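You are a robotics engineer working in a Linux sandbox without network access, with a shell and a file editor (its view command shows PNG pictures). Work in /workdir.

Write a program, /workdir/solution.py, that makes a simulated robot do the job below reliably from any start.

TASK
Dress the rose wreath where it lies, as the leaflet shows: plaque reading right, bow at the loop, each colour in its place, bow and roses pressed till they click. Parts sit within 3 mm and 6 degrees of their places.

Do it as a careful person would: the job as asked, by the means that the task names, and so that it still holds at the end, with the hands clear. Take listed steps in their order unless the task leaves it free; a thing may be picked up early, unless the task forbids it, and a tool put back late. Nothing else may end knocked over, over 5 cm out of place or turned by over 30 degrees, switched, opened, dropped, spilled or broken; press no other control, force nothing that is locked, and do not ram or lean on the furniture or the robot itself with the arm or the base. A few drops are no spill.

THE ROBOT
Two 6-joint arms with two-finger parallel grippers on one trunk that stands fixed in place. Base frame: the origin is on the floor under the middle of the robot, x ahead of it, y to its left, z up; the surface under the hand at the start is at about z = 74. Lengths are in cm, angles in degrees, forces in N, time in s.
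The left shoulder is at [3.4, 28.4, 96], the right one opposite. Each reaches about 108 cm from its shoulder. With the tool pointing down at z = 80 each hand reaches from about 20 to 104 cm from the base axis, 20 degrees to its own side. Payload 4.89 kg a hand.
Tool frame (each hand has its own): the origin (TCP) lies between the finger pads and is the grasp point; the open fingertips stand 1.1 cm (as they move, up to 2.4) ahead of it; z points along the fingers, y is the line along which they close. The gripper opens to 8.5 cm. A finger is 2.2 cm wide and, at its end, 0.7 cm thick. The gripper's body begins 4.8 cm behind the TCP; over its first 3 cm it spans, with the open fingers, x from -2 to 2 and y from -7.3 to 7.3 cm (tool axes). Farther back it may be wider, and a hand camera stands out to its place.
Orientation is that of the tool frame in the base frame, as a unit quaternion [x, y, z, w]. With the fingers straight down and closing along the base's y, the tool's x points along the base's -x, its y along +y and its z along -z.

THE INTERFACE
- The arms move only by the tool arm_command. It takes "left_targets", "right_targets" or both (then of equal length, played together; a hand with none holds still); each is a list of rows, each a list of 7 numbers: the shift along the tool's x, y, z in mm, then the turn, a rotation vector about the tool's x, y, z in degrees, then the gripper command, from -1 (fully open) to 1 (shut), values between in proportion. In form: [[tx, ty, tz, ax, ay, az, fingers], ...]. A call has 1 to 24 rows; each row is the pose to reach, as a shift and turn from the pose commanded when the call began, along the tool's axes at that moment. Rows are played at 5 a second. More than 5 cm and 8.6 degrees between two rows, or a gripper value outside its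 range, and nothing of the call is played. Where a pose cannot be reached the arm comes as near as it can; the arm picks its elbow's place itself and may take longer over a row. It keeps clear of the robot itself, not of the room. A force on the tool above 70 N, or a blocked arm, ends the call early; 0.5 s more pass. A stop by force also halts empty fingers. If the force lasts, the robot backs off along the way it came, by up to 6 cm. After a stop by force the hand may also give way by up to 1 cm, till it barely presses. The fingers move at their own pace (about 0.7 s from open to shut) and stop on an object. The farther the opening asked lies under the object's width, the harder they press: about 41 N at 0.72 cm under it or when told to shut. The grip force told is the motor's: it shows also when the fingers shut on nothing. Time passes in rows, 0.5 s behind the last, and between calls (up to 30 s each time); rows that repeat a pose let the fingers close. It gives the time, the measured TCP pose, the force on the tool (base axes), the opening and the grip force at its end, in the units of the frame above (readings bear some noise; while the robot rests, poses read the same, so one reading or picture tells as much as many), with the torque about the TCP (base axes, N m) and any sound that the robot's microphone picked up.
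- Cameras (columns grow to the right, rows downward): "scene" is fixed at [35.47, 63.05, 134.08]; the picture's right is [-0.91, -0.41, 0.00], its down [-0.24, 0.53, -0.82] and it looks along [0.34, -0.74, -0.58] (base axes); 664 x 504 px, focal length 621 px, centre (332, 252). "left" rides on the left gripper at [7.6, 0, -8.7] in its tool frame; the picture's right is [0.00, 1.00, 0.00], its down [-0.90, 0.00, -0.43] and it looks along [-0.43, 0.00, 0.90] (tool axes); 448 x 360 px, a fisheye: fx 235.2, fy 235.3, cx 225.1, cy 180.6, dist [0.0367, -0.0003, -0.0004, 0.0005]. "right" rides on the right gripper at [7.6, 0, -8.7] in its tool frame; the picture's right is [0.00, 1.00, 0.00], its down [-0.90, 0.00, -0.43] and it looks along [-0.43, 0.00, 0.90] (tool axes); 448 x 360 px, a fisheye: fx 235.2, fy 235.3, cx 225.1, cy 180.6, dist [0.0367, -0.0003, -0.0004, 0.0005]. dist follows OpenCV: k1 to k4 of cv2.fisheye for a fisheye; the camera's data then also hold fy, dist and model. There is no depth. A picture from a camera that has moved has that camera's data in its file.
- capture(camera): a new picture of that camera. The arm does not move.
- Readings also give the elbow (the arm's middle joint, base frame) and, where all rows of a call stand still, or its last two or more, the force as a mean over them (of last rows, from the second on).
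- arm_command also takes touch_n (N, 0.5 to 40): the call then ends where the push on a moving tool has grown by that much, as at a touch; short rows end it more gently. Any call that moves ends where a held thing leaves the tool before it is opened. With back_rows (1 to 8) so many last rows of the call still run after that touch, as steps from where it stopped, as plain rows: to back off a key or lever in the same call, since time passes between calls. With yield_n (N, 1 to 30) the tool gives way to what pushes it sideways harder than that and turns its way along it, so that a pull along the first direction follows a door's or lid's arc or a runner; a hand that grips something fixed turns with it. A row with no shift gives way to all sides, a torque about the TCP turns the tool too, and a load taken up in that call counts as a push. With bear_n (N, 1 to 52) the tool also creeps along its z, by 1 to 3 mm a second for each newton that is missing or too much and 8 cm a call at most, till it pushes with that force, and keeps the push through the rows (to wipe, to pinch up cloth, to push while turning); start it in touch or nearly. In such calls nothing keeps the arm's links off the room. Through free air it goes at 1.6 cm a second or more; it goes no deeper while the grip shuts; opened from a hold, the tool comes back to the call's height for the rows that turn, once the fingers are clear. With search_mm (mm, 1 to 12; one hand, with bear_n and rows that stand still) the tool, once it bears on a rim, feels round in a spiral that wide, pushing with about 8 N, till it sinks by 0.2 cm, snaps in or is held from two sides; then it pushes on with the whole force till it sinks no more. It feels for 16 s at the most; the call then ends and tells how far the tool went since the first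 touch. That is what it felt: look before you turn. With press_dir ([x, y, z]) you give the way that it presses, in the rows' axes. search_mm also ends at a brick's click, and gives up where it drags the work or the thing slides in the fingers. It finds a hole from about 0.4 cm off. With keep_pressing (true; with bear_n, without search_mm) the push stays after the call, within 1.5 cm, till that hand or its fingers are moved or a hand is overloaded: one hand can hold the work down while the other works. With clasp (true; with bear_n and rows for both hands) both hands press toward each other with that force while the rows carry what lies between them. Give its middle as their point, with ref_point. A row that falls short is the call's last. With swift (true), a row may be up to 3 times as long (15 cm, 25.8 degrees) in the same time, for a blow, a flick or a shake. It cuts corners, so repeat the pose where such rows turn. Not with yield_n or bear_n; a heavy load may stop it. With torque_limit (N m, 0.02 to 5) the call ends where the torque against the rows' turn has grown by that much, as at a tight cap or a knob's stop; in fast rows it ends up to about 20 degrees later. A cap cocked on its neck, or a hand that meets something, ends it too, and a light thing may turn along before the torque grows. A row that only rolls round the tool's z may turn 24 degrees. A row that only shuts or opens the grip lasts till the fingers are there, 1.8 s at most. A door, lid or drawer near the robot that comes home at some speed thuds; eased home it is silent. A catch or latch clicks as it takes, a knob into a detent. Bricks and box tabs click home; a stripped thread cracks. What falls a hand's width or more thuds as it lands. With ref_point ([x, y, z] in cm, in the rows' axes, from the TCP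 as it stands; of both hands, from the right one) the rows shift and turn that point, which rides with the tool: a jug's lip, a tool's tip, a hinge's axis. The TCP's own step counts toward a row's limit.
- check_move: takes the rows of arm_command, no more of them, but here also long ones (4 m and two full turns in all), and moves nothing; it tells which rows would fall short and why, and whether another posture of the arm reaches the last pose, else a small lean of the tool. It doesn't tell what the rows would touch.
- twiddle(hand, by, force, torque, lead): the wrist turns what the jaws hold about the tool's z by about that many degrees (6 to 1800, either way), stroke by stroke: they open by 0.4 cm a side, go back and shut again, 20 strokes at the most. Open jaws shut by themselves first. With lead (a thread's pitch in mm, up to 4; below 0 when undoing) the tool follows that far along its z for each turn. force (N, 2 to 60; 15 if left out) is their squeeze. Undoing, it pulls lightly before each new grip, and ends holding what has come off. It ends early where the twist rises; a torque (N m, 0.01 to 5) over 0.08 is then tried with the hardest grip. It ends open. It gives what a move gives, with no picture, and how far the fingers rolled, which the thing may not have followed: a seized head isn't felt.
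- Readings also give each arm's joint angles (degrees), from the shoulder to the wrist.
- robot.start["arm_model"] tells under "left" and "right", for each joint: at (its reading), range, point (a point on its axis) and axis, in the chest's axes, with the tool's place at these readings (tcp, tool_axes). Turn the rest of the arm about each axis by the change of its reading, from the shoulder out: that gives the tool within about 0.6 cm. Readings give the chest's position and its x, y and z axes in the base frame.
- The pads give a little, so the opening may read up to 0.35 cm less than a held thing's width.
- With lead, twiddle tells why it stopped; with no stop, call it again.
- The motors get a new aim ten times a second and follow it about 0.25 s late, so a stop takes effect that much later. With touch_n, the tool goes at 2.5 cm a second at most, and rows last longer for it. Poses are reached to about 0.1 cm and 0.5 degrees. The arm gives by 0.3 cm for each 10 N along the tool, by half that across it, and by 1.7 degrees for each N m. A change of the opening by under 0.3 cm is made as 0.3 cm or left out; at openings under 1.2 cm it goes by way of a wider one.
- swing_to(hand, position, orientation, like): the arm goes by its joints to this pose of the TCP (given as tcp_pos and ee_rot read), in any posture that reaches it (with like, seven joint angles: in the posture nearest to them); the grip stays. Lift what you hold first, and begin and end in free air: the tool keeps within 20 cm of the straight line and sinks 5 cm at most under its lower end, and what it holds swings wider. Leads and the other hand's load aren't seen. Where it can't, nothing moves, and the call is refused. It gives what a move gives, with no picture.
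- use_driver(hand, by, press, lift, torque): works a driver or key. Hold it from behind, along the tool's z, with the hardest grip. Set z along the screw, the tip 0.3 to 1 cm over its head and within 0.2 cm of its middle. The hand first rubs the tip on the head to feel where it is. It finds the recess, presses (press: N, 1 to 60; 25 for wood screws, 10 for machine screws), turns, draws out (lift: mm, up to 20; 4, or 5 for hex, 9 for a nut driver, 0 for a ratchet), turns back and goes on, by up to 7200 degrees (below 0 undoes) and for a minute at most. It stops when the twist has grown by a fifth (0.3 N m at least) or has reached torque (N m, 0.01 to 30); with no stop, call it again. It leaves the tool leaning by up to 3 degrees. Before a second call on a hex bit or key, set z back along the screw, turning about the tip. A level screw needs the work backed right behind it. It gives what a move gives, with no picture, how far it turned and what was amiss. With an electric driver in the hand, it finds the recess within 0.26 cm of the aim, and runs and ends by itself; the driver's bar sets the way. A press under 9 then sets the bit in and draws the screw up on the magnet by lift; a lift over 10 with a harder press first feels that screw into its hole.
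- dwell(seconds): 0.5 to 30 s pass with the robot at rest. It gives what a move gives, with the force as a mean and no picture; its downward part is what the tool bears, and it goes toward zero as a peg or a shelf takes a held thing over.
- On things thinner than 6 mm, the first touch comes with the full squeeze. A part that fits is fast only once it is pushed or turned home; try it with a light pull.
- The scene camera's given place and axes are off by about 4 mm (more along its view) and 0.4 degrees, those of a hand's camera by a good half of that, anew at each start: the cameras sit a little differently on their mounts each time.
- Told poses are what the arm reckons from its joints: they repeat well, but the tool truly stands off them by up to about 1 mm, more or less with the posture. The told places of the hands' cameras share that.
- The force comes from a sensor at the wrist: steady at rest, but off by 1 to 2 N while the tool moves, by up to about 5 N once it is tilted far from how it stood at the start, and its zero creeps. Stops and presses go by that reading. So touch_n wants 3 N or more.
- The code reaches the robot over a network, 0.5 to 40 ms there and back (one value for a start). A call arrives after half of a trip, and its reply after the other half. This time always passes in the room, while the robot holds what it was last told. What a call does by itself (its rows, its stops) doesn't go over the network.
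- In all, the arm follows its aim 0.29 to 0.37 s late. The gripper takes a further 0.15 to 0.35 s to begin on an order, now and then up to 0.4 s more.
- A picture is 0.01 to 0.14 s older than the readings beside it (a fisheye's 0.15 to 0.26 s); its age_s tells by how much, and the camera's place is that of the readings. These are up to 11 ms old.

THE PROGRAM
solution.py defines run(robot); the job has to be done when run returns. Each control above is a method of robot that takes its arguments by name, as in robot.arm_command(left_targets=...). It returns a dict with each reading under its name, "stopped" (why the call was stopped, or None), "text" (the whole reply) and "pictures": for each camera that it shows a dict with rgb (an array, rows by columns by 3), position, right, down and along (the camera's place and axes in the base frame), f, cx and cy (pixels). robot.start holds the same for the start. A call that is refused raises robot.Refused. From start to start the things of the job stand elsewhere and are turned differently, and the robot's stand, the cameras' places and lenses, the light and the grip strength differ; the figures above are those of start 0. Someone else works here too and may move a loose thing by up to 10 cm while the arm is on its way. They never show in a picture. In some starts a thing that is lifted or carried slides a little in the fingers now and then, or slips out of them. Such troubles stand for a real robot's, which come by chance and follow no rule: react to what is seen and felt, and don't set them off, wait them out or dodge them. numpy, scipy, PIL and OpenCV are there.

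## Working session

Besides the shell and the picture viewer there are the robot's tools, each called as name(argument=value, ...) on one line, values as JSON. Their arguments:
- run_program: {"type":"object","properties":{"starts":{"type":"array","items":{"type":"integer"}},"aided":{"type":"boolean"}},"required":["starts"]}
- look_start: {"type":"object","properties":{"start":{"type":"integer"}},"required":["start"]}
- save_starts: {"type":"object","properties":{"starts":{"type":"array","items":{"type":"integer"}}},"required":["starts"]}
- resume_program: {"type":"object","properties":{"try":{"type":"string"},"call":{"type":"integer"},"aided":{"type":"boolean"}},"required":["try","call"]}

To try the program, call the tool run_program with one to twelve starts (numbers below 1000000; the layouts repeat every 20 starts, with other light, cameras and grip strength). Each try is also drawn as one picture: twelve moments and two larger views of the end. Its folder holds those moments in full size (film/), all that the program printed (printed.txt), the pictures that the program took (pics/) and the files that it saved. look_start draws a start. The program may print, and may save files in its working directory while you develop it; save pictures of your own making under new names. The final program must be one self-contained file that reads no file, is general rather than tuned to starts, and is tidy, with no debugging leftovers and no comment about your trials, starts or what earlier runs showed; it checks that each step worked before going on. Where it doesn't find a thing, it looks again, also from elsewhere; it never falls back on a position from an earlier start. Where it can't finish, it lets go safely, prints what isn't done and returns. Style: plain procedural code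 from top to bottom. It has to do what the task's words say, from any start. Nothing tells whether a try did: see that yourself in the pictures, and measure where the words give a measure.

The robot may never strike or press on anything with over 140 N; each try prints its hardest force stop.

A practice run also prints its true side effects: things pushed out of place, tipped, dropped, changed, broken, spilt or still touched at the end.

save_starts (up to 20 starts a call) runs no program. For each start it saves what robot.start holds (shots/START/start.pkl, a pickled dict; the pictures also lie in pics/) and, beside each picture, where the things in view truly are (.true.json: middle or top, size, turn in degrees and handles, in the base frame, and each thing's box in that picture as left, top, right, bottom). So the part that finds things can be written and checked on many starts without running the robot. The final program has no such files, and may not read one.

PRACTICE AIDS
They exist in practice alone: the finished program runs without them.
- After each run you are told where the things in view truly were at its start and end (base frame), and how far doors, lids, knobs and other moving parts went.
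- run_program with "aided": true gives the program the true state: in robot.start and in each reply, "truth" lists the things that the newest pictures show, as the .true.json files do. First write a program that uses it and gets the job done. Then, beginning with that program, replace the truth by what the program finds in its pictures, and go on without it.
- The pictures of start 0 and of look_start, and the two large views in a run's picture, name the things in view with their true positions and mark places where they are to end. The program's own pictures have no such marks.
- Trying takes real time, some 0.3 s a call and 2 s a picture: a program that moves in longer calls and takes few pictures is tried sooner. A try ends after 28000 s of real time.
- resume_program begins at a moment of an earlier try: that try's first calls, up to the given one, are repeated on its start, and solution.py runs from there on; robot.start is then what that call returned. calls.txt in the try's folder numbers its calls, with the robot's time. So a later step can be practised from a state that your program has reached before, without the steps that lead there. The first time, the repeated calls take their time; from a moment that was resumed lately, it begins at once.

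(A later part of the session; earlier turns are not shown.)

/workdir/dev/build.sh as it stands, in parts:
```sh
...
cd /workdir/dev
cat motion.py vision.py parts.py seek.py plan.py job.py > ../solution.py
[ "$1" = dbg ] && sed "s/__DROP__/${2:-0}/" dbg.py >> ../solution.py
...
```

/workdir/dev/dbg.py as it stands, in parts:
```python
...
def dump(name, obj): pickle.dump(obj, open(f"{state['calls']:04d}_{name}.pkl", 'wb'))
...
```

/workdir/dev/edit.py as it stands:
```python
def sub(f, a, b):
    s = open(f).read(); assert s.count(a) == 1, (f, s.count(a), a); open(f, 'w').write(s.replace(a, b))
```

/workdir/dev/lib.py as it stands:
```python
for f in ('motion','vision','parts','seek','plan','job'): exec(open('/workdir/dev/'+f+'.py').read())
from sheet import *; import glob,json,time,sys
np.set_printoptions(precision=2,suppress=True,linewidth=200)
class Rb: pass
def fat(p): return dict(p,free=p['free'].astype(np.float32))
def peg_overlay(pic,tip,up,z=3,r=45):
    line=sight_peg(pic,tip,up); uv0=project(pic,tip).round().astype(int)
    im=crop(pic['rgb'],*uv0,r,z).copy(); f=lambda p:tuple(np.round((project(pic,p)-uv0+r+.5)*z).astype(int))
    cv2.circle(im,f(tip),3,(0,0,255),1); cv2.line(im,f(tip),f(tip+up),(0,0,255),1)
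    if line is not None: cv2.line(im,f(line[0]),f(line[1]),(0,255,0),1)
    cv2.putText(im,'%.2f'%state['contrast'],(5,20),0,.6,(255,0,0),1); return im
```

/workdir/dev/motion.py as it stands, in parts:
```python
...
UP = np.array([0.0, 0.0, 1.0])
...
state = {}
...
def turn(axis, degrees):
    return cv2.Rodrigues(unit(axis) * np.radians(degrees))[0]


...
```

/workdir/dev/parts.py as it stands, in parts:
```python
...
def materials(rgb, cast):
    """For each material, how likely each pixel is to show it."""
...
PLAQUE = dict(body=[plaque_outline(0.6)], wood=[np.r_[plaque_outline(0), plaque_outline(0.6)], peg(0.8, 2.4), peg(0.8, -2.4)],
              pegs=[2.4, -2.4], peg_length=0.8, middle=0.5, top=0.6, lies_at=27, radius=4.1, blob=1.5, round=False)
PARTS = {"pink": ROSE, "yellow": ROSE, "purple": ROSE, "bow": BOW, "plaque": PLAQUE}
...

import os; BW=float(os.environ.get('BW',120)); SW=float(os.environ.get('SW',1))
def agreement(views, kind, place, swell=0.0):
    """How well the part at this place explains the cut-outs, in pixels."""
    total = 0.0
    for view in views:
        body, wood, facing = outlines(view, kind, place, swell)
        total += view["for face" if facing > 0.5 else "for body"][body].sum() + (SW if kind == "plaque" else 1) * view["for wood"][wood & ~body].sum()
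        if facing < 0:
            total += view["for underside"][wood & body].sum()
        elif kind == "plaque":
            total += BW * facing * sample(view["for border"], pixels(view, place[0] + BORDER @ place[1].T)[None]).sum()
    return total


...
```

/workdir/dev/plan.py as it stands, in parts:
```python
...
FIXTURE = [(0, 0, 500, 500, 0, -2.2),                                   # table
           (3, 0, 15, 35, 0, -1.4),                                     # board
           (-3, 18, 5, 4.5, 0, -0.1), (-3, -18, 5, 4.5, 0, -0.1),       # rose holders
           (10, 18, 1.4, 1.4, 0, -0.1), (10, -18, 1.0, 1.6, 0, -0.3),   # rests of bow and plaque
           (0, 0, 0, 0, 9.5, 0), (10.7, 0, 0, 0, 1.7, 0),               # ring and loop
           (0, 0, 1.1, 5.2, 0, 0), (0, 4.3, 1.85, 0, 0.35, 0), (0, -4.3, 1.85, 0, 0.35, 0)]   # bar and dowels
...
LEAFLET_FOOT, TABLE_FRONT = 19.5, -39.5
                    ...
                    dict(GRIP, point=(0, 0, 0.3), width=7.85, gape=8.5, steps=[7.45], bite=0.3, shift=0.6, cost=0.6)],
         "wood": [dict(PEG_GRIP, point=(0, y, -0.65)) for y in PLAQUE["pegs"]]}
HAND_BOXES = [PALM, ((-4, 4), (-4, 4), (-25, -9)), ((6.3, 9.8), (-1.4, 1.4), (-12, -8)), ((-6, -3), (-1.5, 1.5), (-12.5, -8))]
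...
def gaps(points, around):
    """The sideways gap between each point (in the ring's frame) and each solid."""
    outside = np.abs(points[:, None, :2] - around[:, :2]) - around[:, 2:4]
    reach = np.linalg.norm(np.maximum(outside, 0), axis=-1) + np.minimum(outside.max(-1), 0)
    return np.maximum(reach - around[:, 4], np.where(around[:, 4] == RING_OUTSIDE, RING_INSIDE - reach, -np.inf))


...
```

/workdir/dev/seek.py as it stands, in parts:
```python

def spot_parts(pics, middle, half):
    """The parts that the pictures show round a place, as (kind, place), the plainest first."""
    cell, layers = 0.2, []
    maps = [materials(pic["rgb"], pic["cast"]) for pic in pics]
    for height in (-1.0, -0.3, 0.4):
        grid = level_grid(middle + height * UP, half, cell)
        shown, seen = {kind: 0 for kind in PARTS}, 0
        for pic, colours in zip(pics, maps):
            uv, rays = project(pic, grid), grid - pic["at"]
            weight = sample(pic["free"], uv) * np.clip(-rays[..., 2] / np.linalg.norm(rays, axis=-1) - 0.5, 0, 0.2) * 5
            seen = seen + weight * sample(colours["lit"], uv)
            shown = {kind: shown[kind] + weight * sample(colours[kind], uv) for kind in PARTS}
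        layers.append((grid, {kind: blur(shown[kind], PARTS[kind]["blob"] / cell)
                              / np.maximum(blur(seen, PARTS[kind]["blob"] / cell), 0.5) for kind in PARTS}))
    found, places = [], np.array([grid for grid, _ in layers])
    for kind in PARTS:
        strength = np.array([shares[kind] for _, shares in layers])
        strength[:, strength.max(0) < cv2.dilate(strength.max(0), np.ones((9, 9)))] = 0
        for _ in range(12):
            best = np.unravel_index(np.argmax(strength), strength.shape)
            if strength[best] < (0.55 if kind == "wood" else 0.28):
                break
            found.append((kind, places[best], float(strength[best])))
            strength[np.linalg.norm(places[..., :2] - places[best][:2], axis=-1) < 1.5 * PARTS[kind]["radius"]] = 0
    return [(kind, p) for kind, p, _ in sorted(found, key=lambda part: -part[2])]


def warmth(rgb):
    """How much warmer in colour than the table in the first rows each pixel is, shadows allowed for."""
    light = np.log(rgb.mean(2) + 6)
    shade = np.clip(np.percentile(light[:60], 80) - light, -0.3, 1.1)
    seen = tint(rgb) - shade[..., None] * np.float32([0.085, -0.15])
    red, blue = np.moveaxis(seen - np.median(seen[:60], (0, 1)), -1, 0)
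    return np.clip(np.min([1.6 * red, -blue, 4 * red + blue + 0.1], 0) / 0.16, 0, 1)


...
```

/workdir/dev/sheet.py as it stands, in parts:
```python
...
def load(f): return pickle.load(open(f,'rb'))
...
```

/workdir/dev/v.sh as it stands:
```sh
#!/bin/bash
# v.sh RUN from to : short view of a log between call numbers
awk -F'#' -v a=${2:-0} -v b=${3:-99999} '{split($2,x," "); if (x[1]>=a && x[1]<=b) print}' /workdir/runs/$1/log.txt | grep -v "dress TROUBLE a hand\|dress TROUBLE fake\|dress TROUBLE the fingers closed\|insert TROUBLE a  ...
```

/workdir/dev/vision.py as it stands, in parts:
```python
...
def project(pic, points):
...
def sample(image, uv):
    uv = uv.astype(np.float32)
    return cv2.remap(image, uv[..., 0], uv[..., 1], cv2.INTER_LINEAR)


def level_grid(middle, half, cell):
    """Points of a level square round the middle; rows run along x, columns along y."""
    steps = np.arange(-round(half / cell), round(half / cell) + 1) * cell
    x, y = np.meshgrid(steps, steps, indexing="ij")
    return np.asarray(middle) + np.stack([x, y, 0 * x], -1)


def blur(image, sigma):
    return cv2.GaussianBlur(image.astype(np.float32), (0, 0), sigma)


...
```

```bash
cd /workdir/dev; ls ../runs/*/*_over.pkl | awk -F/ '{print $3}' | uniq -c | tr '\n' ' '; ls ../runs/017_start12/*over* ../runs/017_start19/*over* | tr '\n' ' '; cat sheet.py; ./v.sh 017_start12 100 420 | head -70
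```

```text
      2 004_start13       5 011_start0       1 011_start1      39 011_start2       5 016_start10       6 016_start11      10 016_start3      10 016_start4      26 016_start6       6 016_start7      84 016_start8       5 016_start9     103 017_start12      89 017_start13      28 017_start14      10 017_start15      29 017_start16      20 017_start17      21 017_start18      89 017_start19 ../runs/017_start12/0054_over.pkl ../runs/017_start12/0091_over.pkl ../runs/017_start12/0111_over.pkl ../runs/017_start12/0131_over.pkl ../runs/017_start12/0162_over.pkl ../runs/017_start12/0195_over.pkl ../runs/017_start12/0201_over.pkl ../runs/017_start12/0207_over.pkl ../runs/017_start12/0231_over.pkl ../runs/017_start12/0325_over.pkl ../runs/017_start12/0410_over.pkl ../runs/017_start12/0474_over.pkl ../runs/017_start12/0503_over.pkl ../runs/017_start12/0528_over.pkl ../runs/017_start12/0550_over.pkl ../runs/017_start12/0658_over.pkl ../runs/017_start12/0679_over.pkl ../runs/017_start12/0699_over.pkl ../runs/017_start12/0815_over.pkl ../runs/017_start12/0853_over.pkl ../runs/017_start12/1147_over.pkl ../runs/017_start12/1153_over.pkl ../runs/017_start12/1159_over.pkl ../runs/017_start12/1197_over.pkl ../runs/017_start12/1218_over.pkl ../runs/017_start12/1238_over.pkl ../runs/017_start12/1244_over.pkl ../runs/017_start12/1250_over.pkl ../runs/017_start12/1270_over.pkl ../runs/017_start12/1276_over.pkl ../runs/017_start12/1282_over.pkl ../runs/017_start12/1302_over.pkl ../runs/017_start12/1308_over.pkl ../runs/017_start12/1314_over.pkl ../runs/017_start12/1338_over.pkl ../runs/017_start12/1344_over.pkl ../runs/017_start12/1350_over.pkl ../runs/017_start12/1372_over.pkl ../runs/017_start12/1378_over.pkl ../runs/017_start12/1384_over.pkl ../runs/017_start12/1404_over.pkl ../runs/017_start12/1410_over.pkl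 ../runs/017_start12/1416_over.pkl ../runs/017_start12/1442_over.pkl ../runs/017_start12/1448_over.pkl ../runs/017_start12/1454_over.pkl ../runs/017_start12/1475_over.pkl ../runs/017_start12/1481_over.pkl ../runs/017_start12/1487_over.pkl ../runs/017_start12/1507_over.pkl ../runs/017_start12/1513_over.pkl ../runs/017_start12/1519_over.pkl ../runs/017_start12/1539_over.pkl ../runs/017_start12/1545_over.pkl ../runs/017_start12/1551_over.pkl ../runs/017_start12/1572_over.pkl ../runs/017_start12/1578_over.pkl ../runs/017_start12/1584_over.pkl ../runs/017_start12/1604_over.pkl ../runs/017_start12/1610_over.pkl ../runs/017_start12/1616_over.pkl ../runs/017_start12/1637_over.pkl ../runs/017_start12/1643_over.pkl ../runs/017_start12/1649_over.pkl ../runs/017_start12/1669_over.pkl ../runs/017_start12/1675_over.pkl ../runs/017_start12/1681_over.pkl ../runs/017_start12/1702_over.pkl ../runs/017_start12/1708_over.pkl ../runs/017_start12/1714_over.pkl ../runs/017_start12/1735_over.pkl ../runs/017_start12/1741_over.pkl ../runs/017_start12/1747_over.pkl ../runs/017_start12/1768_over.pkl ../runs/017_start12/1774_over.pkl ../runs/017_start12/1780_over.pkl ../runs/017_start12/1800_over.pkl ../runs/017_start12/1806_over.pkl ../runs/017_start12/1812_over.pkl ../runs/017_start12/1833_over.pkl ../runs/017_start12/1839_over.pkl ../runs/017_start12/1845_over.pkl ../runs/017_start12/1866_over.pkl ../runs/017_start12/1872_over.pkl ../runs/017_start12/1878_over.pkl ../runs/017_start12/1899_over.pkl ../runs/017_start12/1905_over.pkl ../runs/017_start12/1911_over.pkl ../runs/017_start12/1931_over.pkl ../runs/017_start12/1937_over.pkl ../runs/017_start12/1943_over.pkl ../runs/017_start12/1963_over.pkl ../runs/017_start12/1969_over.pkl ../runs/017_start12/1975_over.pkl ../runs/017_start12/1995_over.pkl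 ../runs/017_start12/2001_over.pkl ../runs/017_start12/2007_over.pkl ../runs/017_start12/2028_over.pkl ../runs/017_start12/2034_over.pkl ../runs/017_start12/2040_over.pkl ../runs/017_start12/2060_over.pkl ../runs/017_start12/2066_over.pkl ../runs/017_start12/2072_over.pkl ../runs/017_start19/0051_over.pkl ../runs/017_start19/0083_over.pkl ../runs/017_start19/0089_over.pkl ../runs/017_start19/0095_over.pkl ../runs/017_start19/0156_over.pkl ../runs/017_start19/0241_over.pkl ../runs/017_start19/0262_over.pkl ../runs/017_start19/0301_over.pkl ../runs/017_start19/0307_over.pkl ../runs/017_start19/0313_over.pkl ../runs/017_start19/0333_over.pkl ../runs/017_start19/0339_over.pkl ../runs/017_start19/0345_over.pkl ../runs/017_start19/0365_over.pkl ../runs/017_start19/0371_over.pkl ../runs/017_start19/0377_over.pkl ../runs/017_start19/0397_over.pkl ../runs/017_start19/0403_over.pkl ../runs/017_start19/0409_over.pkl ../runs/017_start19/0429_over.pkl ../runs/017_start19/0435_over.pkl ../runs/017_start19/0441_over.pkl ../runs/017_start19/0461_over.pkl ../runs/017_start19/0467_over.pkl ../runs/017_start19/0473_over.pkl ../runs/017_start19/0493_over.pkl ../runs/017_start19/0499_over.pkl ../runs/017_start19/0505_over.pkl ../runs/017_start19/0525_over.pkl ../runs/017_start19/0531_over.pkl ../runs/017_start19/0537_over.pkl ../runs/017_start19/0557_over.pkl ../runs/017_start19/0563_over.pkl ../runs/017_start19/0569_over.pkl ../runs/017_start19/0589_over.pkl ../runs/017_start19/0595_over.pkl ../runs/017_start19/0601_over.pkl ../runs/017_start19/0621_over.pkl ../runs/017_start19/0627_over.pkl ../runs/017_start19/0633_over.pkl ../runs/017_start19/0653_over.pkl ../runs/017_start19/0659_over.pkl ../runs/017_start19/0665_over.pkl ../runs/017_start19/0685_over.pkl ../runs/017_start19/0691_over.pkl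 ../runs/017_start19/0697_over.pkl ../runs/017_start19/0733_over.pkl ../runs/017_start19/0780_over.pkl ../runs/017_start19/0849_over.pkl ../runs/017_start19/0869_over.pkl ../runs/017_start19/0875_over.pkl ../runs/017_start19/0881_over.pkl ../runs/017_start19/0900_over.pkl ../runs/017_start19/0906_over.pkl ../runs/017_start19/0912_over.pkl ../runs/017_start19/0930_over.pkl ../runs/017_start19/0936_over.pkl ../runs/017_start19/0942_over.pkl ../runs/017_start19/0960_over.pkl ../runs/017_start19/0966_over.pkl ../runs/017_start19/0972_over.pkl ../runs/017_start19/0990_over.pkl ../runs/017_start19/0996_over.pkl ../runs/017_start19/1002_over.pkl ../runs/017_start19/1022_over.pkl ../runs/017_start19/1028_over.pkl ../runs/017_start19/1034_over.pkl ../runs/017_start19/1056_over.pkl ../runs/017_start19/1062_over.pkl ../runs/017_start19/1068_over.pkl ../runs/017_start19/1086_over.pkl ../runs/017_start19/1092_over.pkl ../runs/017_start19/1098_over.pkl ../runs/017_start19/1117_over.pkl ../runs/017_start19/1123_over.pkl ../runs/017_start19/1129_over.pkl ../runs/017_start19/1152_over.pkl ../runs/017_start19/1158_over.pkl ../runs/017_start19/1164_over.pkl ../runs/017_start19/1182_over.pkl ../runs/017_start19/1188_over.pkl ../runs/017_start19/1194_over.pkl ../runs/017_start19/1213_over.pkl ../runs/017_start19/1219_over.pkl ../runs/017_start19/1225_over.pkl ../runs/017_start19/1243_over.pkl ../runs/017_start19/1249_over.pkl ../runs/017_start19/1255_over.pkl ../runs/017_start19/1319_over.pkl import cv2,numpy as np,pickle
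def load(f): return pickle.load(open(f,'rb'))
def sheet(ims,cols,out='/tmp/a.png'):
    h=max(i.shape[0] for i in ims); w=max(i.shape[1] for i in ims)
    ims=[cv2.copyMakeBorder(i,0,h-i.shape[0],0,w-i.shape[1],cv2.BORDER_CONSTANT) for i in ims]
    while len(ims)%cols: ims.append(np.zeros_like(ims[0]))
    cv2.imwrite(out,np.vstack([np.hstack(ims[i:i+cols]) for i in range(0,len(ims),cols)])[:,:,::-1])
def crop(im,u,v,r,z):
    im=cv2.copyMakeBorder(im,300,300,300,300,cv2.BORDER_CONSTANT); u=int(np.clip(u,-100,600))+300; v=int(np.clip(v,-100,500))+300
    return cv2.resize(im[v-r:v+r,u-r:u+r],None,fx=z,fy=z,interpolation=cv2.INTER_CUBIC)
#102 took 7.92 19.2 cmd 7.45
#105 FAKE DROP plaque [-11.7  -1.    4.3]
#111 parts
#118 fit plaque [58.36  1.41 75.3 ] err [ 0.06 -0.09  0.2 ] tilt 12/11 yaw 138/138.0 q 0.80
#118 plan left 0 direct c0.6 w3.5 lean 8+10 bite 0.30 shift -2.2
#122 took 3.53 18.2 cmd 3.15
#125 FAKE DROP plaque [3.6 2.6 6.8]
#131 parts
#138 fit wood [73.88  2.68 77.01] err [0.08 0.08 0.11] tilt 180/180 yaw 50/-131.0 q 0.95
#138 plan left None RELAY c8.3 w0.5 lean 45+135 bite 0.30 shift 0.7
#142 took 0.61 31.9 cmd 0.0
#148 laid down
#148 == done []
#156 dress TROUBLE the part is not where it was
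#162 parts
#169 fit wood [47.02 14.57 74.74] err [ 0.12 -0.03  0.04] tilt 180/180 yaw -7/173.0 q 0.94
#169 plan left None RELAY c8.3 w0.5 lean 45+135 bite 0.30 shift -0.7
#174 took 0.61 32.5 cmd 0.0
#181 laid down
#181 == done []
#189 dress TROUBLE the part is not where it was
#207 parts
#214 fit bow [84.27 20.96 76.57] err [0.07 0.06 0.17] tilt 57/58 yaw -47/-48.0 q 0.77
#214 plan left 1 direct c2.9 w5.2 lean 17+40 bite 0.30 shift 0.3
#214 plan left None RELAY c0.4 w5.2 lean 2+55 bite 0.45 shift 0.6
#219 took 5.18 18.6 cmd 4.9
#223 STOPPED row 4 (left hand): the held thing left the tool
#223 lay_down TROUBLE a hand did not get to its goal (row 4 (left hand): the held thing left the tool)
#231 parts
#238 fit bow [45.26 15.15 75.22] err [-0.04  0.15  0.12] tilt 180/180 yaw 14/14.0 q 0.94
#238 plan left None RELAY c4.4 w0.5 lean 45+135 bite 0.30 shift -0.7
#242 took 0.61 31.7 cmd 0.0
#245 feel 3.05 [-0.   -0.06]
#248 laid down
#248 == done []
#254 fit bow [46.99 10.03 75.19] err [-0.01  0.13  0.09] tilt 180/180 yaw 19/19.0 q 0.96
#254 plan left None RELAY c9.1 w5.2 lean 0+180 bite 0.30 shift 0.6
#259 took 5.18 18.7 cmd 4.9
#267 laid down
#267 == done []
#273 fit bow [46.48  4.25 75.19] err [-0.02 -0.05  0.09] tilt 180/180 yaw 155/155.0 q 0.96
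#273 plan left None RELAY c4.4 w0.5 lean 45+135 bite 0.30 shift -0.7
#277 took 0.61 32.3 cmd 0.0
#284 laid down
#284 == done []
#292 fit bow [46.74  3.74 76.2 ] err [0.04 0.14 0.1 ] tilt 89/88 yaw -12/-12.0 q 0.87
#292 plan left None RELAY c0.1 w5.2 lean 1+90 bite 0.45 shift 0.0
#297 took 5.18 18.1 cmd 4.9
#303 laid down
#303 == done []
#311 fit bow [46.98  3.34 75.75] err [0.08 0.04 0.15] tilt 58/58 yaw 0/1.0 q 0.90
#311 plan left 1 direct c1.9 w5.2 lean 28+30 bite 0.30 shift 0.0
#316 took 5.18 18.5 cmd 4.9
#317 STOPPED row 3 (left hand): the held thing left the tool
#325 parts
#332 fit bow [46.75  4.43 76.22] err [0.05 0.03 0.12] tilt 88/88 yaw -21/-21.0 q 0.88
#332 plan left None RELAY c0.1 w5.2 lean 2+90 bite 0.45 shift 0.0
#337 took 5.18 18.6 cmd 4.9
#343 laid down
#343 == done []
#351 fit bow [47.    3.36 75.76] err [-0.    0.06  0.16] tilt 58/58 yaw -0/0.0 q 0.88
#351 plan left 1 direct c2.0 w5.2 lean 28+30 bite 0.30 shift -0.0
#356 took 5.18 18.6 cmd 4.9
#364 held [-0.12  0.02 -0.02  0.99  0.05 -0.   -0.08  0.    0.  ] res 0.4 [45.67 -3.63 82.11] err [-0.03  0.17  0.01] tilt 27/27 y
#372 feel 0.12 [-0.05  0.01]
#373 heard snap
#374 pressed 8 z 78.58 5.18 18.5
#382 fit bow [77.21  3.63 76.58] err [-0.09  0.03  0.18] tilt 0/0 yaw -90/-89.0 q 0.95
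#382 == done [1]
#388 fit pink [74.91 18.72 75.92] err [0.11 0.02 0.12] tilt 55/51 q 0.96
```

```bash
cd /workdir/dev; cat > /tmp/e.py <<'EOF'
from edit import sub
sub('parts.py', """import os; BW=float(os.environ.get('BW',120)); SW=float(os.environ.get('SW',1))
""", "")
sub('parts.py', """ + (SW if kind == "plaque" else 1) * view["for wood"]""", """ + view["for wood"]""")
sub('parts.py', "total += BW * facing", "total += 120 * facing")
s=open('seek.py').read()
a=s.index('def spot_parts'); b=s.index('def warmth')
s=s[:a]+'''def spot_parts(pics, middle, half):
    """The parts that the pictures show round a place, as (kind, place), the plainest first.
    After them come the patches of "wood", one of which may be the plaque's back or edge."""
    cell, layers, shapes = 0.2, [], dict(PARTS, wood=PLAQUE)
    maps = [materials(pic["rgb"], pic["cast"]) for pic in pics]
    for colours in maps:
        colours["wood"] += colours["plaque"]
    for height in (-1.0, -0.3, 0.4):
        grid = level_grid(middle + height * UP, half, cell)
        shown, seen = {kind: 0 for kind in shapes}, 0
        for pic, colours in zip(pics, maps):
            uv, rays = project(pic, grid), grid - pic["at"]
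            weight = sample(pic["free"], uv) * np.clip(-rays[..., 2] / np.linalg.norm(rays, axis=-1) - 0.5, 0, 0.2) * 5
            seen = seen + weight * sample(colours["lit"], uv)
            shown = {kind: shown[kind] + weight * sample(colours[kind], uv) for kind in shapes}
        layers.append((grid, {kind: blur(shown[kind], shape["blob"] / cell) / np.maximum(blur(seen, shape["blob"] / cell), 0.5)
                              for kind, shape in shapes.items()}))
    found, places = [], np.array([grid for grid, _ in layers])
    for kind, shape in shapes.items():
        strength = np.array([shares[kind] for _, shares in layers])
        strength[:, strength.max(0) < cv2.dilate(strength.max(0), np.ones((9, 9)))] = 0
        for _ in range(20):
            best = np.unravel_index(np.argmax(strength), strength.shape)
            if strength[best] < (0.15 if kind == "wood" else 0.28):
                break
            found.append((kind, places[best], float(strength[best])))
            strength[np.linalg.norm(places[..., :2] - places[best][:2], axis=-1) < 1.5 * shape["radius"]] = 0
    state["found"] = found
    return [(kind, p) for kind, p, _ in sorted(found, key=lambda part: (part[0] == "wood", -part[2]))]


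'''+s[b:]
open('seek.py','w').write('\n\n'+s.lstrip('\n'))
EOF
PYTHONPATH=. python3 /tmp/e.py; head -5 seek.py; sed -i 's/, *$/,/' plan.py
cat > t32.py <<'EOF'
# wood detections against the plaque's truth
import re
src=open('lib.py').read(); exec(src)
import multiprocessing as mp
cv2.setNumThreads(1)
def one(f):
    x=load(f); ring=x['ring']['left']; pics=[fat(p) for p in x['pics']]
    t=[t for t in x['truth'] or [] if 'plaque' in t['name']]
    spot_parts(pics,ring[:3],42 if len(pics)<12 else 62)
    F=state['found']; out=[]
    for k,p,s in F:
        if k in('wood','plaque'):
            l=(p-ring[:3])@turn(UP,ring[3]); d=np.linalg.norm((p-t[0]['centre'])[:2]) if t else -1
            fx=gaps(l[None],np.array(FIXTURE[2:6])).min()
            near=min([np.linalg.norm((p-q)[:2]) for kk,q,_ in F if kk not in('wood','plaque')]+[99])
            if TABLE_FRONT<l[0]<20 and abs(l[1])<62: out.append((k,l[:2].round(1).tolist(),round(s,2),round(d,1),round(fx,1),round(near,1)))
    return f,len(pics),(t[0]['tilt'],(np.array(t[0]['centre'])-ring[:3]).round(1)) if t else None,out
if __name__=='__main__':
    L={}
    for f in sorted(glob.glob('../runs/01[67]*/*_over.pkl')):
        x=load(f); t=[t for t in x['truth'] or [] if 'plaque' in t['name']]
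        if 0 in x['done'] and np.random.rand()>.03: continue
        L.setdefault((f.split('/')[2],len(x['pics']),tuple(np.round(np.array(t[0]['centre'])[:2])) if t else None),f)
    print(len(L))
    with mp.Pool(2) as P: res=P.map(one,list(L.values()),1)
    pickle.dump(res,open('/tmp/wood.pkl','wb'))
EOF
sed -i 's/^         "wood": \[dict(PEG_GRIP, point=(0, y, -0.65)) for y in PLAQUE\["pegs"\]\]}$/         "wood": [dict(PEG_GRIP, point=(0, y, -0.65)) for y in PLAQUE["pegs"]]}/' plan.py; time python3 t32.py
```

```text
def spot_parts(pics, middle, half):
    """The parts that the pictures show round a place, as (kind, place), the plainest first.
    After them come the patches of "wood", one of which may be the plaque's back or edge."""
62
real	1m15.924s
user	2m16.591s
sys	0m4.649s
```

```bash
cd /workdir/dev; python3 - <<'EOF'
import pickle,collections
res=pickle.load(open('/tmp/wood.pkl','rb'))
fp=collections.Counter()
for f,n,t,out in res:
    hit=[(k[0],s,d) for k,l,s,d,fx,near in out if 0<=d<4.5]
    if t and (t[0]>40 or not any(h[0]=='p' for h in hit)): print(f[8:-9],n,t,hit)
    for k,l,s,d,fx,near in out:
        if not 0<=d<4.5 and fx>.5: fp[(k,round(l[0]/2)*2,round(l[1]/2)*2,round(s,1),near<3)]+=1
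print(sorted(fp.items()))
print(sorted({(round(l[0]),round(l[1]),round(s,1),fx) for f,n,t,out in res for k,l,s,d,fx,near in out if not 0<=d<4.5 and -1.5<fx<=.5}))
EOF
```

```text
017_start12/0131 4 (180, array([ 2.9, -0.9,  0.6])) [('w', 0.74, np.float64(0.1))]
017_start12/0162 4 (180, array([-24. ,  11.1,  -1.6])) [('w', 0.67, np.float64(0.6))]
017_start12/0195 4 (90, array([-23.9,   8.3,  -0.5])) [('w', 0.43, np.float64(0.5))]
017_start12/0201 8 (90, array([-23.9,   8.3,  -0.5])) [('w', 0.4, np.float64(0.5))]
017_start12/0207 12 (90, array([-23.9,   8.3,  -0.5])) [('w', 0.45, np.float64(0.6))]
017_start14/0104 4 (180, array([3.4, 2.1, 0.8])) [('w', 0.75, np.float64(0.9))]
017_start19/0051 4 (180, array([5.4, 3.1, 0.7])) [('w', 0.65, np.float64(0.3))]
017_start19/0083 4 (90, array([-23.9,   5.6,  -0.4])) [('w', 0.41, np.float64(0.4))]
017_start19/0089 8 (90, array([-23.9,   5.6,  -0.4])) [('w', 0.39, np.float64(0.2))]
017_start19/0095 12 (90, array([-23.9,   5.6,  -0.4])) [('w', 0.41, np.float64(0.4))]
017_start19/0301 4 (180, array([-23.9,   3.4,  -1.5])) [('w', 0.65, np.float64(0.4))]
017_start19/0307 8 (180, array([-23.9,   3.4,  -1.5])) [('w', 0.66, np.float64(0.3))]
017_start19/0313 12 (180, array([-23.9,   3.4,  -1.5])) [('w', 0.65, np.float64(0.3))]
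[(('plaque', -30, 14, 0.4, np.False_), 1), (('plaque', 2, 8, 0.3, np.False_), 1), (('wood', -30, 14, 0.4, np.False_), 1), (('wood', -20, -20, 0.2, np.False_), 18), (('wood', -20, -20, 0.3, np.False_), 3), (('wood', -16, -18, 0.1, np.True_), 1), (('wood', -16, -18, 0.2, np.True_), 1), (('wood', -16, -14, 0.2, np.True_), 3), (('wood', -16, -8, 0.2, np.True_), 3), (('wood', -14, -16, 0.1, np.True_), 1), (('wood', -14, -14, 0.2, np.True_), 2), (('wood', -14, -8, 0.2, np.True_), 2), (('wood', -10, -4, 0.2, np.True_), 1), (('wood', -4, -6, 0.2, np.True_), 14), (('wood', -4, 6, 0.1, np.True_), 1), (('wood', -4, 6, 0.2, np.True_), 1), (('wood', -4, 8, 0.1, np.True_), 2), (('wood', -4, 8, 0.2, np.True_), 3), (('wood', -4, 42, 0.2, np.False_), 1), (('wood', -2, -6, 0.2, np.True_), 5), (('wood', -2, 6, 0.1, np.True_), 1), (('wood', 2, 8, 0.3, np.False_), 1), (('wood', 2, 36, 0.2, np.False_), 1), (('wood', 6, -6, 0.2, np.False_), 1), (('wood', 8, -40, 0.2, np.False_), 5), (('wood', 8, -40, 0.3, np.False_), 2), (('wood', 18, -62, 0.2, np.False_), 6), (('wood', 18, -62, 0.3, np.False_), 7), (('wood', 18, -42, 0.3, np.False_), 8), (('wood', 18, -42, 0.4, np.False_), 3), (('wood', 20, -42, 0.2, np.False_), 2), (('wood', 20, -42, 0.3, np.False_), 9), (('wood', 20, -42, 0.4, np.False_), 15), (('wood', 20, -42, 0.5, np.False_), 9), (('wood', 20, -42, 0.6, np.False_), 2)]
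[(-7, -20, 0.6, np.float64(-1.4)), (-7, 18, 0.6, np.float64(-1.3)), (9, 18, 0.2, np.float64(-0.7)), (10, -18, 0.1, np.float64(-1.0)), (10, -18, 0.3, np.float64(-1.0)), (10, -18, 0.3, np.float64(-0.9)), (10, -18, 0.3, np.float64(-0.8)), (10, -18, 0.3, np.float64(-0.7)), (10, -18, 0.4, np.float64(-1.0)), (10, -18, 0.4, np.float64(-0.8)), (10, 18, 0.4, np.float64(-1.4)), (10, 18, 0.4, np.float64(-1.2)), (10, 18, 0.4, np.float64(-1.1)), (10, 18, 0.4, np.float64(-0.9)), (10, 18, 0.5, np.float64(-1.4)), (10, 18, 0.5, np.float64(-1.3)), (10, 18, 0.5, np.float64(-1.2)), (10, 18, 0.5, np.float64(-1.1)), (10, 18, 0.5, np.float64(-1.0)), (11, -18, 0.3, np.float64(-0.4)), (11, -18, 0.4, np.float64(-0.4)), (11, 18, 0.5, np.float64(-0.8)), (11, 18, 0.5, np.float64(-0.6))]
```

```bash
cd /workdir/dev; W=200 ./v.sh 017_start19 1240 1400 | head -40; grep -h '!!' ../runs/01[67]*/log.txt | sed 's/^[^!]*!!//; s/[0-9.]\+/N/g' | sort | uniq -c | sort -rn | head; grep -h STOPPED ../runs/01[67]*/log.txt | sed 's/^.*STOPPED//; s/[0-9.]\+/N/g' | sort | uniq -c | sort -rn | head -20
```

```text
#1255 parts
#1262 fit yellow [46.71 30.1  75.04] err [ 0.01 -0.2   0.04] tilt 44/51 q 0.93
#1262 plan left 6 direct c0.9 w3.3 lean 24+20 bite 0.60 shift -0.0
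#1265 feel 0.79 [0.04 0.03]
#1265 take TROUBLE something is in the fingers' way
#1265 dress TROUBLE something is in the fingers' way
#1274 fit purple [61.66 -7.5  76.05] err [ 0.06 -0.1   0.25] tilt 55/51 q 0.95
#1274 plan right 8 direct c1.4 w3.3 lean 35+20 bite 0.60 shift -0.0
#1280 took 3.24 4.7 cmd 3.0
#1288 held [-0.06  0.05  0.17  2.43 -7.46  0.   -0.1   0.01 -0.02] res 1.1 [46.18 -0.59 82.58] err [-0.02  0.01 -0.02] tilt 36/34
#1293 feel -0.00 [0.01 0.03]
#1294 heard snap
#1295 pressed 8 z 78.93 3.28 5.9
#1298 == done [1, 4, 3, 5, 8]
#1305 fit purple [75.09 29.62 75.9 ] err [-0.01  0.02  0.1 ] tilt 50/51 q 0.86
#1305 plan left 9 direct c1.1 w3.3 lean 25+25 bite 0.60 shift 0.0
#1311 took 3.24 5.4 cmd 3.0
#1313 STOPPED row 4 (left hand): the held thing left the tool
#1319 parts
#1326 fit purple [75.29 27.56 75.91] err [-0.01  0.06  0.11] tilt 48/51 q 0.89
#1326 plan left 9 direct c2.5 w3.3 lean 22+40 bite 0.30 shift 0.0
#1326 plan left None RELAY c0.6 w3.3 lean 11+45 bite 0.30 shift 0.0
#1332 took 3.31 9.1 cmd 3.0
#1335 feel 0.21 [0.04 0.02]
#1338 laid down
#1338 == done [1, 4, 3, 5, 8]
#1344 fit purple [46.79 -1.45 75.12] err [-0.01  0.05  0.12] tilt 50/51 q 0.81
#1344 plan left 9 direct c1.1 w3.3 lean 25+25 bite 0.60 shift 0.0
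#1350 took 3.24 4.9 cmd 3.0
#1358 held [ 0.09 -0.02 -0.07  3.07  1.57  0.   -0.09  0.    0.01] res 0.4 [42.39 -4.42 82.45] err [-0.01  0.08  0.05] tilt 26/26
#1364 feel 0.24 [-0.    0.04]
#1366 pressed 8 z 78.83 3.28 5.9
#1370 feel 0.48 [-0.   -0.01]
#1371 heard snap
#1372 pressed 10 z 80.36 0.0 24.6
#1373 top -0.01
#1374 == done [1, 4, 3, 5, 8, 9]
#1380 fit bow [77.26  8.5  76.47] err [-0.04 -0.    0.07] tilt 0/0 yaw -90/-90.0 q 0.93
#1380 LOOKED OVER [1, 4, 3, 5, 8, 9]
#1386 fit wood [46.94 11.91 74.7 ] err [-0.06  0.01 -0.  ] tilt 180/180 yaw -1/0.0 q 0.93
    107  left  row N (row N: the arm would meet the other arm; short by N cm and N degrees)
      1  left  row N (row N: the arm would meet the robot's body; short by N cm and N degrees)
     73  stopped in row N (left hand): the held thing left the tool; the commanded pose is now the measured one
     17  stopped in row N (right hand): the held thing left the tool; the commanded pose is now the measured one
```

```bash
cd /workdir/dev; grep -n '!!' ../runs/01[67]*/log.txt | awk -F: '{print $1}' | uniq -c; f=../runs/017_start19/log.txt; n=$(grep -n '!!' $f | head -1 | cut -d: -f1); sed -n "$((n-8)),$((n+8))p" $f | cut -c1-220; grep -h "robot's body" -B4 -A4 ../runs/01[67]*/log.txt | cut -c1-200; sed -n 1,3p $f | cut -c1-200
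```

```text
      1 ../runs/016_start9/log.txt
      1 ../runs/017_start15/log.txt
    106 ../runs/017_start19/log.txt
1756s/1449/#806 feel 0.04 [0.01 0.03]
1758s/1450/#807 heard snap
1760s/1452/#808 pressed 8 z 79.03 3.35 11.4
1763s/1454/#811 == done [1, 4, 3, 5]
1774s/1467/#818 fit yellow [46.22  4.77 75.32] err [ 0.02 -0.03 -0.08] tilt 180/180 q 0.96
1774s/1467/#818 plan left 7 True NONE
1775s/1467/#818 plan left None RELAY c5.3 w0.5 lean 45+135 bite 0.30 shift -0.7
1784s/1479/#822 took 0.55 32.8 cmd 0.0
1787s/1483/#824 !! left  row 6 (row 6: the arm would meet the other arm; short by 0.4 cm and 8.0 degrees)
1788s/1484/#825 lay_down TROUBLE a hand did not get to its goal (out of reach)
1788s/1484/#825 dress TROUBLE a hand did not get to its goal (out of reach)
1797s/1493/#829 feel 2.38 [ 0.03 -0.02]
1800s/1497/#832 laid down
1810s/1506/#838 fit yellow [47.31 28.39 75.77] err [ 0.11 -1.31  0.77] tilt 97/51 q 0.90
1810s/1506/#838 plan left 6 True NONE
1811s/1506/#838 plan left None RELAY c0.0 w3.3 lean 2+99 bite 0.60 shift 0.0
1816s/1514/#841 feel 1.72 [-0.    0.03]
1051s/897/#475 heard snap
1051s/897/#475 feel 0.45 [-0.  0.]
1052s/899/#476 top 0.05
1053s/899/#477 == done [0, 1, 4, 3, 2, 7, 6]
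1057s/903/#480 !! left  row 3 (row 3: the arm would meet the robot's body; short by 0.8 cm and 6.0 degrees)
1057s/903/#480 dress TROUBLE a hand did not get to its goal (out of reach)
1068s/908/#486 parts [('pu', [-11, -16]), ('pu', [1, 21]), ('ye', [-24, 23])]
1081s/920/#493 fit yellow [36.65 30.63 75.02] err [-0.05  0.03  0.02] tilt 56/51 q 0.94
1081s/920/#493 plan left 5 direct c1.4 w3.3 lean 31+25 bite 0.60 shift 0.0
16s/18/#9 feel 0.40 [ 0.02 -0.03]
20s/21/#11 pressed 3 z 78.57 0.0 25.1
22s/22/#12 top 0.00
```

```bash
cd /workdir/dev; f=../runs/017_start19/log.txt; grep -n '!!' $f | cut -c1-140 | sed -n '2,8p;100,106p'; n=$(grep -n '!!' $f | sed -n 3p | cut -d: -f1); sed -n "$((n-8)),$((n+6))p" $f | cut -c1-200; grep ' ring ' $f | cut -c1-120; grep -h '!!' -B5 ../runs/016_start9/log.txt ../runs/017_start15/log.txt | cut -c1-160
```

```text
362:2691s/2383/#1394 !! left  row 17 (row 17: the arm would meet the other arm; short by 0.6 cm and 8.0 degrees)
363:2692s/2384/#1395 !! left  row 1 (row 1: the arm would meet the other arm; short by 0.6 cm and 8.0 degrees)
366:2693s/2384/#1396 !! left  row 1 (row 1: the arm would meet the other arm; short by 1.3 cm and 0.0 degrees)
368:2694s/2385/#1397 !! left  row 1 (row 1: the arm would meet the other arm; short by 1.3 cm and 0.0 degrees)
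370:2695s/2386/#1398 !! left  row 1 (row 1: the arm would meet the other arm; short by 1.3 cm and 0.0 degrees)
372:2695s/2387/#1399 !! left  row 1 (row 1: the arm would meet the other arm; short by 1.3 cm and 0.0 degrees)
374:2696s/2388/#1400 !! left  row 1 (row 1: the arm would meet the other arm; short by 1.3 cm and 0.0 degrees)
558:2762s/2464/#1492 !! left  row 1 (row 1: the arm would meet the other arm; short by 1.3 cm and 0.0 degrees)
560:2762s/2465/#1493 !! left  row 1 (row 1: the arm would meet the other arm; short by 1.3 cm and 0.0 degrees)
562:2763s/2466/#1494 !! left  row 1 (row 1: the arm would meet the other arm; short by 1.3 cm and 0.0 degrees)
564:2764s/2467/#1495 !! left  row 1 (row 1: the arm would meet the other arm; short by 1.3 cm and 0.0 degrees)
567:2765s/2468/#1 !! left  row 1 (row 1: the arm would meet the other arm; short by 1.3 cm and 0.0 degrees)
570:2768s/2472/#4 !! left  row 2 (row 2: the arm would meet the other arm; short by 0.5 cm and 0.0 degrees)
571:2769s/2474/#6 !! left  row 1 (row 1: the arm would meet the other arm; short by 1.2 cm and 0.0 degrees)
2655s/2345/#1374 == done [1, 4, 3, 5, 8, 9]
2665s/2354/#1380 fit bow [77.26  8.5  76.47] err [-0.04 -0.    0.07] tilt 0/0 yaw -90/-90.0 q 0.93
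2665s/2354/#1380 LOOKED OVER [1, 4, 3, 5, 8, 9]
2676s/2364/#1386 fit wood [46.94 11.91 74.7 ] err [-0.06  0.01 -0.  ] tilt 180/180 yaw -1/0.0 q 0.93
2676s/2364/#1386 plan left 0 True NONE
2677s/2364/#1386 plan left None PINCH c11.8 w5.1 lean 40+140 bite -0.67 shift -1.4
2686s/2377/#1392 took 5.38 18.7 cmd 5.1
2691s/2383/#1394 !! left  row 17 (row 17: the arm would meet the other arm; short by 0.6 cm and 8.0 degrees)
2692s/2384/#1395 !! left  row 1 (row 1: the arm would meet the other arm; short by 0.6 cm and 8.0 degrees)
2692s/2384/#1395 lay_down TROUBLE a hand did not get to its goal (out of reach)
2692s/2384/#1395 dress TROUBLE a hand did not get to its goal (out of reach)
2693s/2384/#1396 !! left  row 1 (row 1: the arm would meet the other arm; short by 1.3 cm and 0.0 degrees)
2693s/2384/#1396 free_hands TROUBLE a hand did not get to its goal (out of reach)
2694s/2385/#1397 !! left  row 1 (row 1: the arm would meet the other arm; short by 1.3 cm and 0.0 degrees)
2694s/2385/#1397 free_hands TROUBLE a hand did not get to its goal (out of reach)
44s/46/#24 ring [70.91  8.5  76.2  -0.25] [70.92  8.48 76.45 -0.11] [-0.1   0.   -0.8   0.04  0.02  0.02] [-0.19  0.11 -
1184s/760/#417 pressed 10 z 80.34 0.0 15.0
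1186s/761/#418 top 0.01
1187s/761/#419 == done [0, 1, 3, 4, 2, 5, 7]
1200s/770/#425 fit yellow [47.19 -9.09 74.9 ] err [ 0.09  0.11 -0.1 ] tilt 48/51 q 0.90
1200s/770/#425 plan left 6 direct c1.0 w3.3 lean 28+20 bite 0.60 shift 0.0
1211s/780/#429 !! left  row 13 (row 13: the arm would meet the other arm; short by 0.5 cm and 0.0 degrees)
--
1044s/889/#471 pressed 8 z 78.95 3.29 7.1
1051s/897/#475 heard snap
1051s/897/#475 feel 0.45 [-0.  0.]
1052s/899/#476 top 0.05
1053s/899/#477 == done [0, 1, 4, 3, 2, 7, 6]
1057s/903/#480 !! left  row 3 (row 3: the arm would meet the robot's body; short by 0.8 cm and 6.0 degrees)
```

```bash
cd /workdir/dev; grep -h 'dress TROUBLE' ../runs/01[67]*/log.txt | sed 's/^.*dress TROUBLE//; s/[0-9.]\+/N/g' | sort | uniq -c | sort -rn; grep -c 'cannot be gripped' ../runs/01[67]*/log.txt | tr '\n' ' '; W=150 ./v.sh 017_start12 1100 1500 | grep -v parts | head -60
```

```text
     86  fake drop
     60  the fingers closed on nothing
     58  a hand did not get to its goal (stopped in row N (left hand): the held thing left the tool; the commanded pose is now the measured one)
     50  a hand did not get to its goal (fake drop)
     43  the part cannot be gripped where it lies
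     15  a hand did not get to its goal (stopped in row N (right hand): the held thing left the tool; the commanded pose is now the measured one)
     14  something is in the fingers' way
     12  the part is not where it was
     12  the held part's pegs are not made out
      4  the part sits wrongly in the fingers
      3  the part has moved
      3  a hand did not get to its goal (out of reach)
      1  the part cannot be brought to its place as it is held
../runs/016_start10/log.txt:0 ../runs/016_start11/log.txt:0 ../runs/016_start3/log.txt:0 ../runs/016_start4/log.txt:0 ../runs/016_start6/log.txt:0 ../runs/016_start7/log.txt:0 ../runs/016_start8/log.txt:26 ../runs/016_start9/log.txt:0 ../runs/017_start12/log.txt:3 ../runs/017_start13/log.txt:0 ../runs/017_start14/log.txt:0 ../runs/017_start15/log.txt:0 ../runs/017_start16/log.txt:0 ../runs/017_start17/log.txt:0 ../runs/017_start18/log.txt:0 ../runs/017_start19/log.txt:14 #1102 took 7.88 19.7 cmd 7.45
#1109 laid down
#1109 == done [1, 3, 4, 2, 6, 5, 7, 8, 9]
#1117 fit plaque [46.94 11.86 74.83] err [-0.06  0.06  0.13] tilt 29/27 yaw -1/-1.0 q 0.92
#1117 plan left 0 direct c4.3 w3.5 lean 48+40 bite 0.15 shift -2.2
#1117 plan left None RELAY c1.3 w7.8 lean 26+55 bite 0.30 shift 0.3
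#1122 took 7.88 19.0 cmd 7.45
#1125 feel 0.26 [0.03 0.01]
#1128 laid down
#1128 == done [1, 3, 4, 2, 6, 5, 7, 8, 9]
#1136 fit plaque [46.96 11.78 74.84] err [-0.04 -0.02  0.14] tilt 29/27 yaw -0/0.0 q 0.91
#1136 plan left 0 direct c4.3 w3.5 lean 48+40 bite 0.15 shift -2.2
#1136 plan left None RELAY c1.6 w7.8 lean 1+30 bite 0.30 shift 0.0
#1139 take TROUBLE the part has moved
#1139 dress TROUBLE the part has moved
#1166 fit plaque [47.   11.77 74.85] err [-0.   -0.03  0.15] tilt 30/27 yaw -0/0.0 q 0.91
#1166 plan left None RELAY c1.6 w7.8 lean 25+5 bite 0.30 shift -0.0
#1170 took 7.92 19.6 cmd 7.45
#1173 feel 0.22 [-0.05 -0.06]
#1176 laid down
#1176 == done [1, 3, 4, 2, 6, 5, 7, 8, 9]
#1184 fit plaque [46.85 11.78 74.89] err [-0.05  0.08  0.19] tilt 0/0 yaw -1/-1.0 q 0.91
#1184 plan left 0 direct c0.0 w3.5 lean 0+0 bite 0.30 shift 0.0
#1188 took 3.53 18.6 cmd 3.15
#1191 FAKE DROP plaque [1.3 0.8 6.2]
#1204 fit plaque [73.    4.79 76.39] err [ 0.   -0.01  0.19] tilt 28/25 yaw -65/-65.0 q 0.76
#1204 plan left None PINCH c6.5 w0.9 lean 20+40 bite -0.56 shift -1.8
#1210 take TROUBLE the fingers closed on nothing
#1225 fit plaque [73.29  4.51 76.15] err [-0.01  0.01  0.15] tilt 19/16 yaw -73/-73.0 q 0.87
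#1225 plan left None False NONE
#1232 fit plaque [73.28  4.57 76.06] err [-0.02  0.07  0.06] tilt 19/16 yaw -73/-73.0 q 0.91
#1232 plan right None False NONE
#1232 dress TROUBLE the part cannot be gripped where it lies
#1257 fit plaque [73.27  4.55 76.19] err [-0.03  0.05  0.19] tilt 18/16 yaw -74/-73.0 q 0.87
#1257 plan left None False NONE
#1264 fit plaque [73.29  4.53 76.11] err [-0.01  0.03  0.11] tilt 18/16 yaw -73/-73.0 q 0.76
#1264 plan right None False NONE
#1264 dress TROUBLE the part cannot be gripped where it lies
#1289 fit plaque [73.26  4.54 76.2 ] err [-0.04  0.04  0.2 ] tilt 21/16 yaw -73/-73.0 q 0.78
#1289 plan left None False NONE
#1296 fit plaque [73.3   4.59 76.05] err [0.   0.09 0.05] tilt 19/16 yaw -72/-73.0 q 0.74
#1296 plan right None False NONE
#1296 dress TROUBLE the part cannot be gripped where it lies
#1321 fit plaque [73.27  4.54 76.19] err [-0.03  0.04  0.19] tilt 20/16 yaw -73/-73.0 q 0.78
#1321 plan left None PINCH c8.5 w1.8 lean 40+39 bite -1.16 shift 0.3
#1329 STOPPED row 1 (left hand): the held thing left the tool
#1330 take TROUBLE the fingers closed on nothing
#1357 fit plaque [73.19  3.77 75.9 ] err [0.09 0.07 0.2 ] tilt 29/26 yaw -80/-80.0 q 0.86
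#1357 plan left None PINCH c6.4 w0.9 lean 0+29 bite -0.20 shift -0.1
#1364 take TROUBLE the fingers closed on nothing
#1391 fit plaque [73.09  3.73 75.86] err [-0.01  0.03  0.26] tilt 29/26 yaw -83/-83.0 q 0.83
#1391 plan left None PINCH c6.7 w0.6 lean 20+30 bite -0.73 shift 0.2
#1396 take TROUBLE the fingers closed on nothing
#1423 fit plaque [73.16  3.55 75.93] err [-0.04 -0.05  0.33] tilt 32/29 yaw -85/-85.0 q 0.74
#1423 plan left None PINCH c6.3 w0.6 lean 20+37 bite -1.19 shift 1.1
#1428 take TROUBLE the fingers closed on nothing
#1436 fit bow [77.33  3.41 76.66] err [-0.07  0.01  0.26] tilt 0/0 yaw -90/-90.0 q 0.94
#1436 LOOKED OVER [1, 3, 4, 2, 6, 5, 7, 8, 9]
#1461 fit plaque [73.12  3.37 75.88] err [ 0.02 -0.13  0.38] tilt 32/28 yaw -88/-89.0 q 0.75
#1461 plan left None PINCH c5.9 w0.6 lean 0+32 bite -0.43 shift -0.1
```

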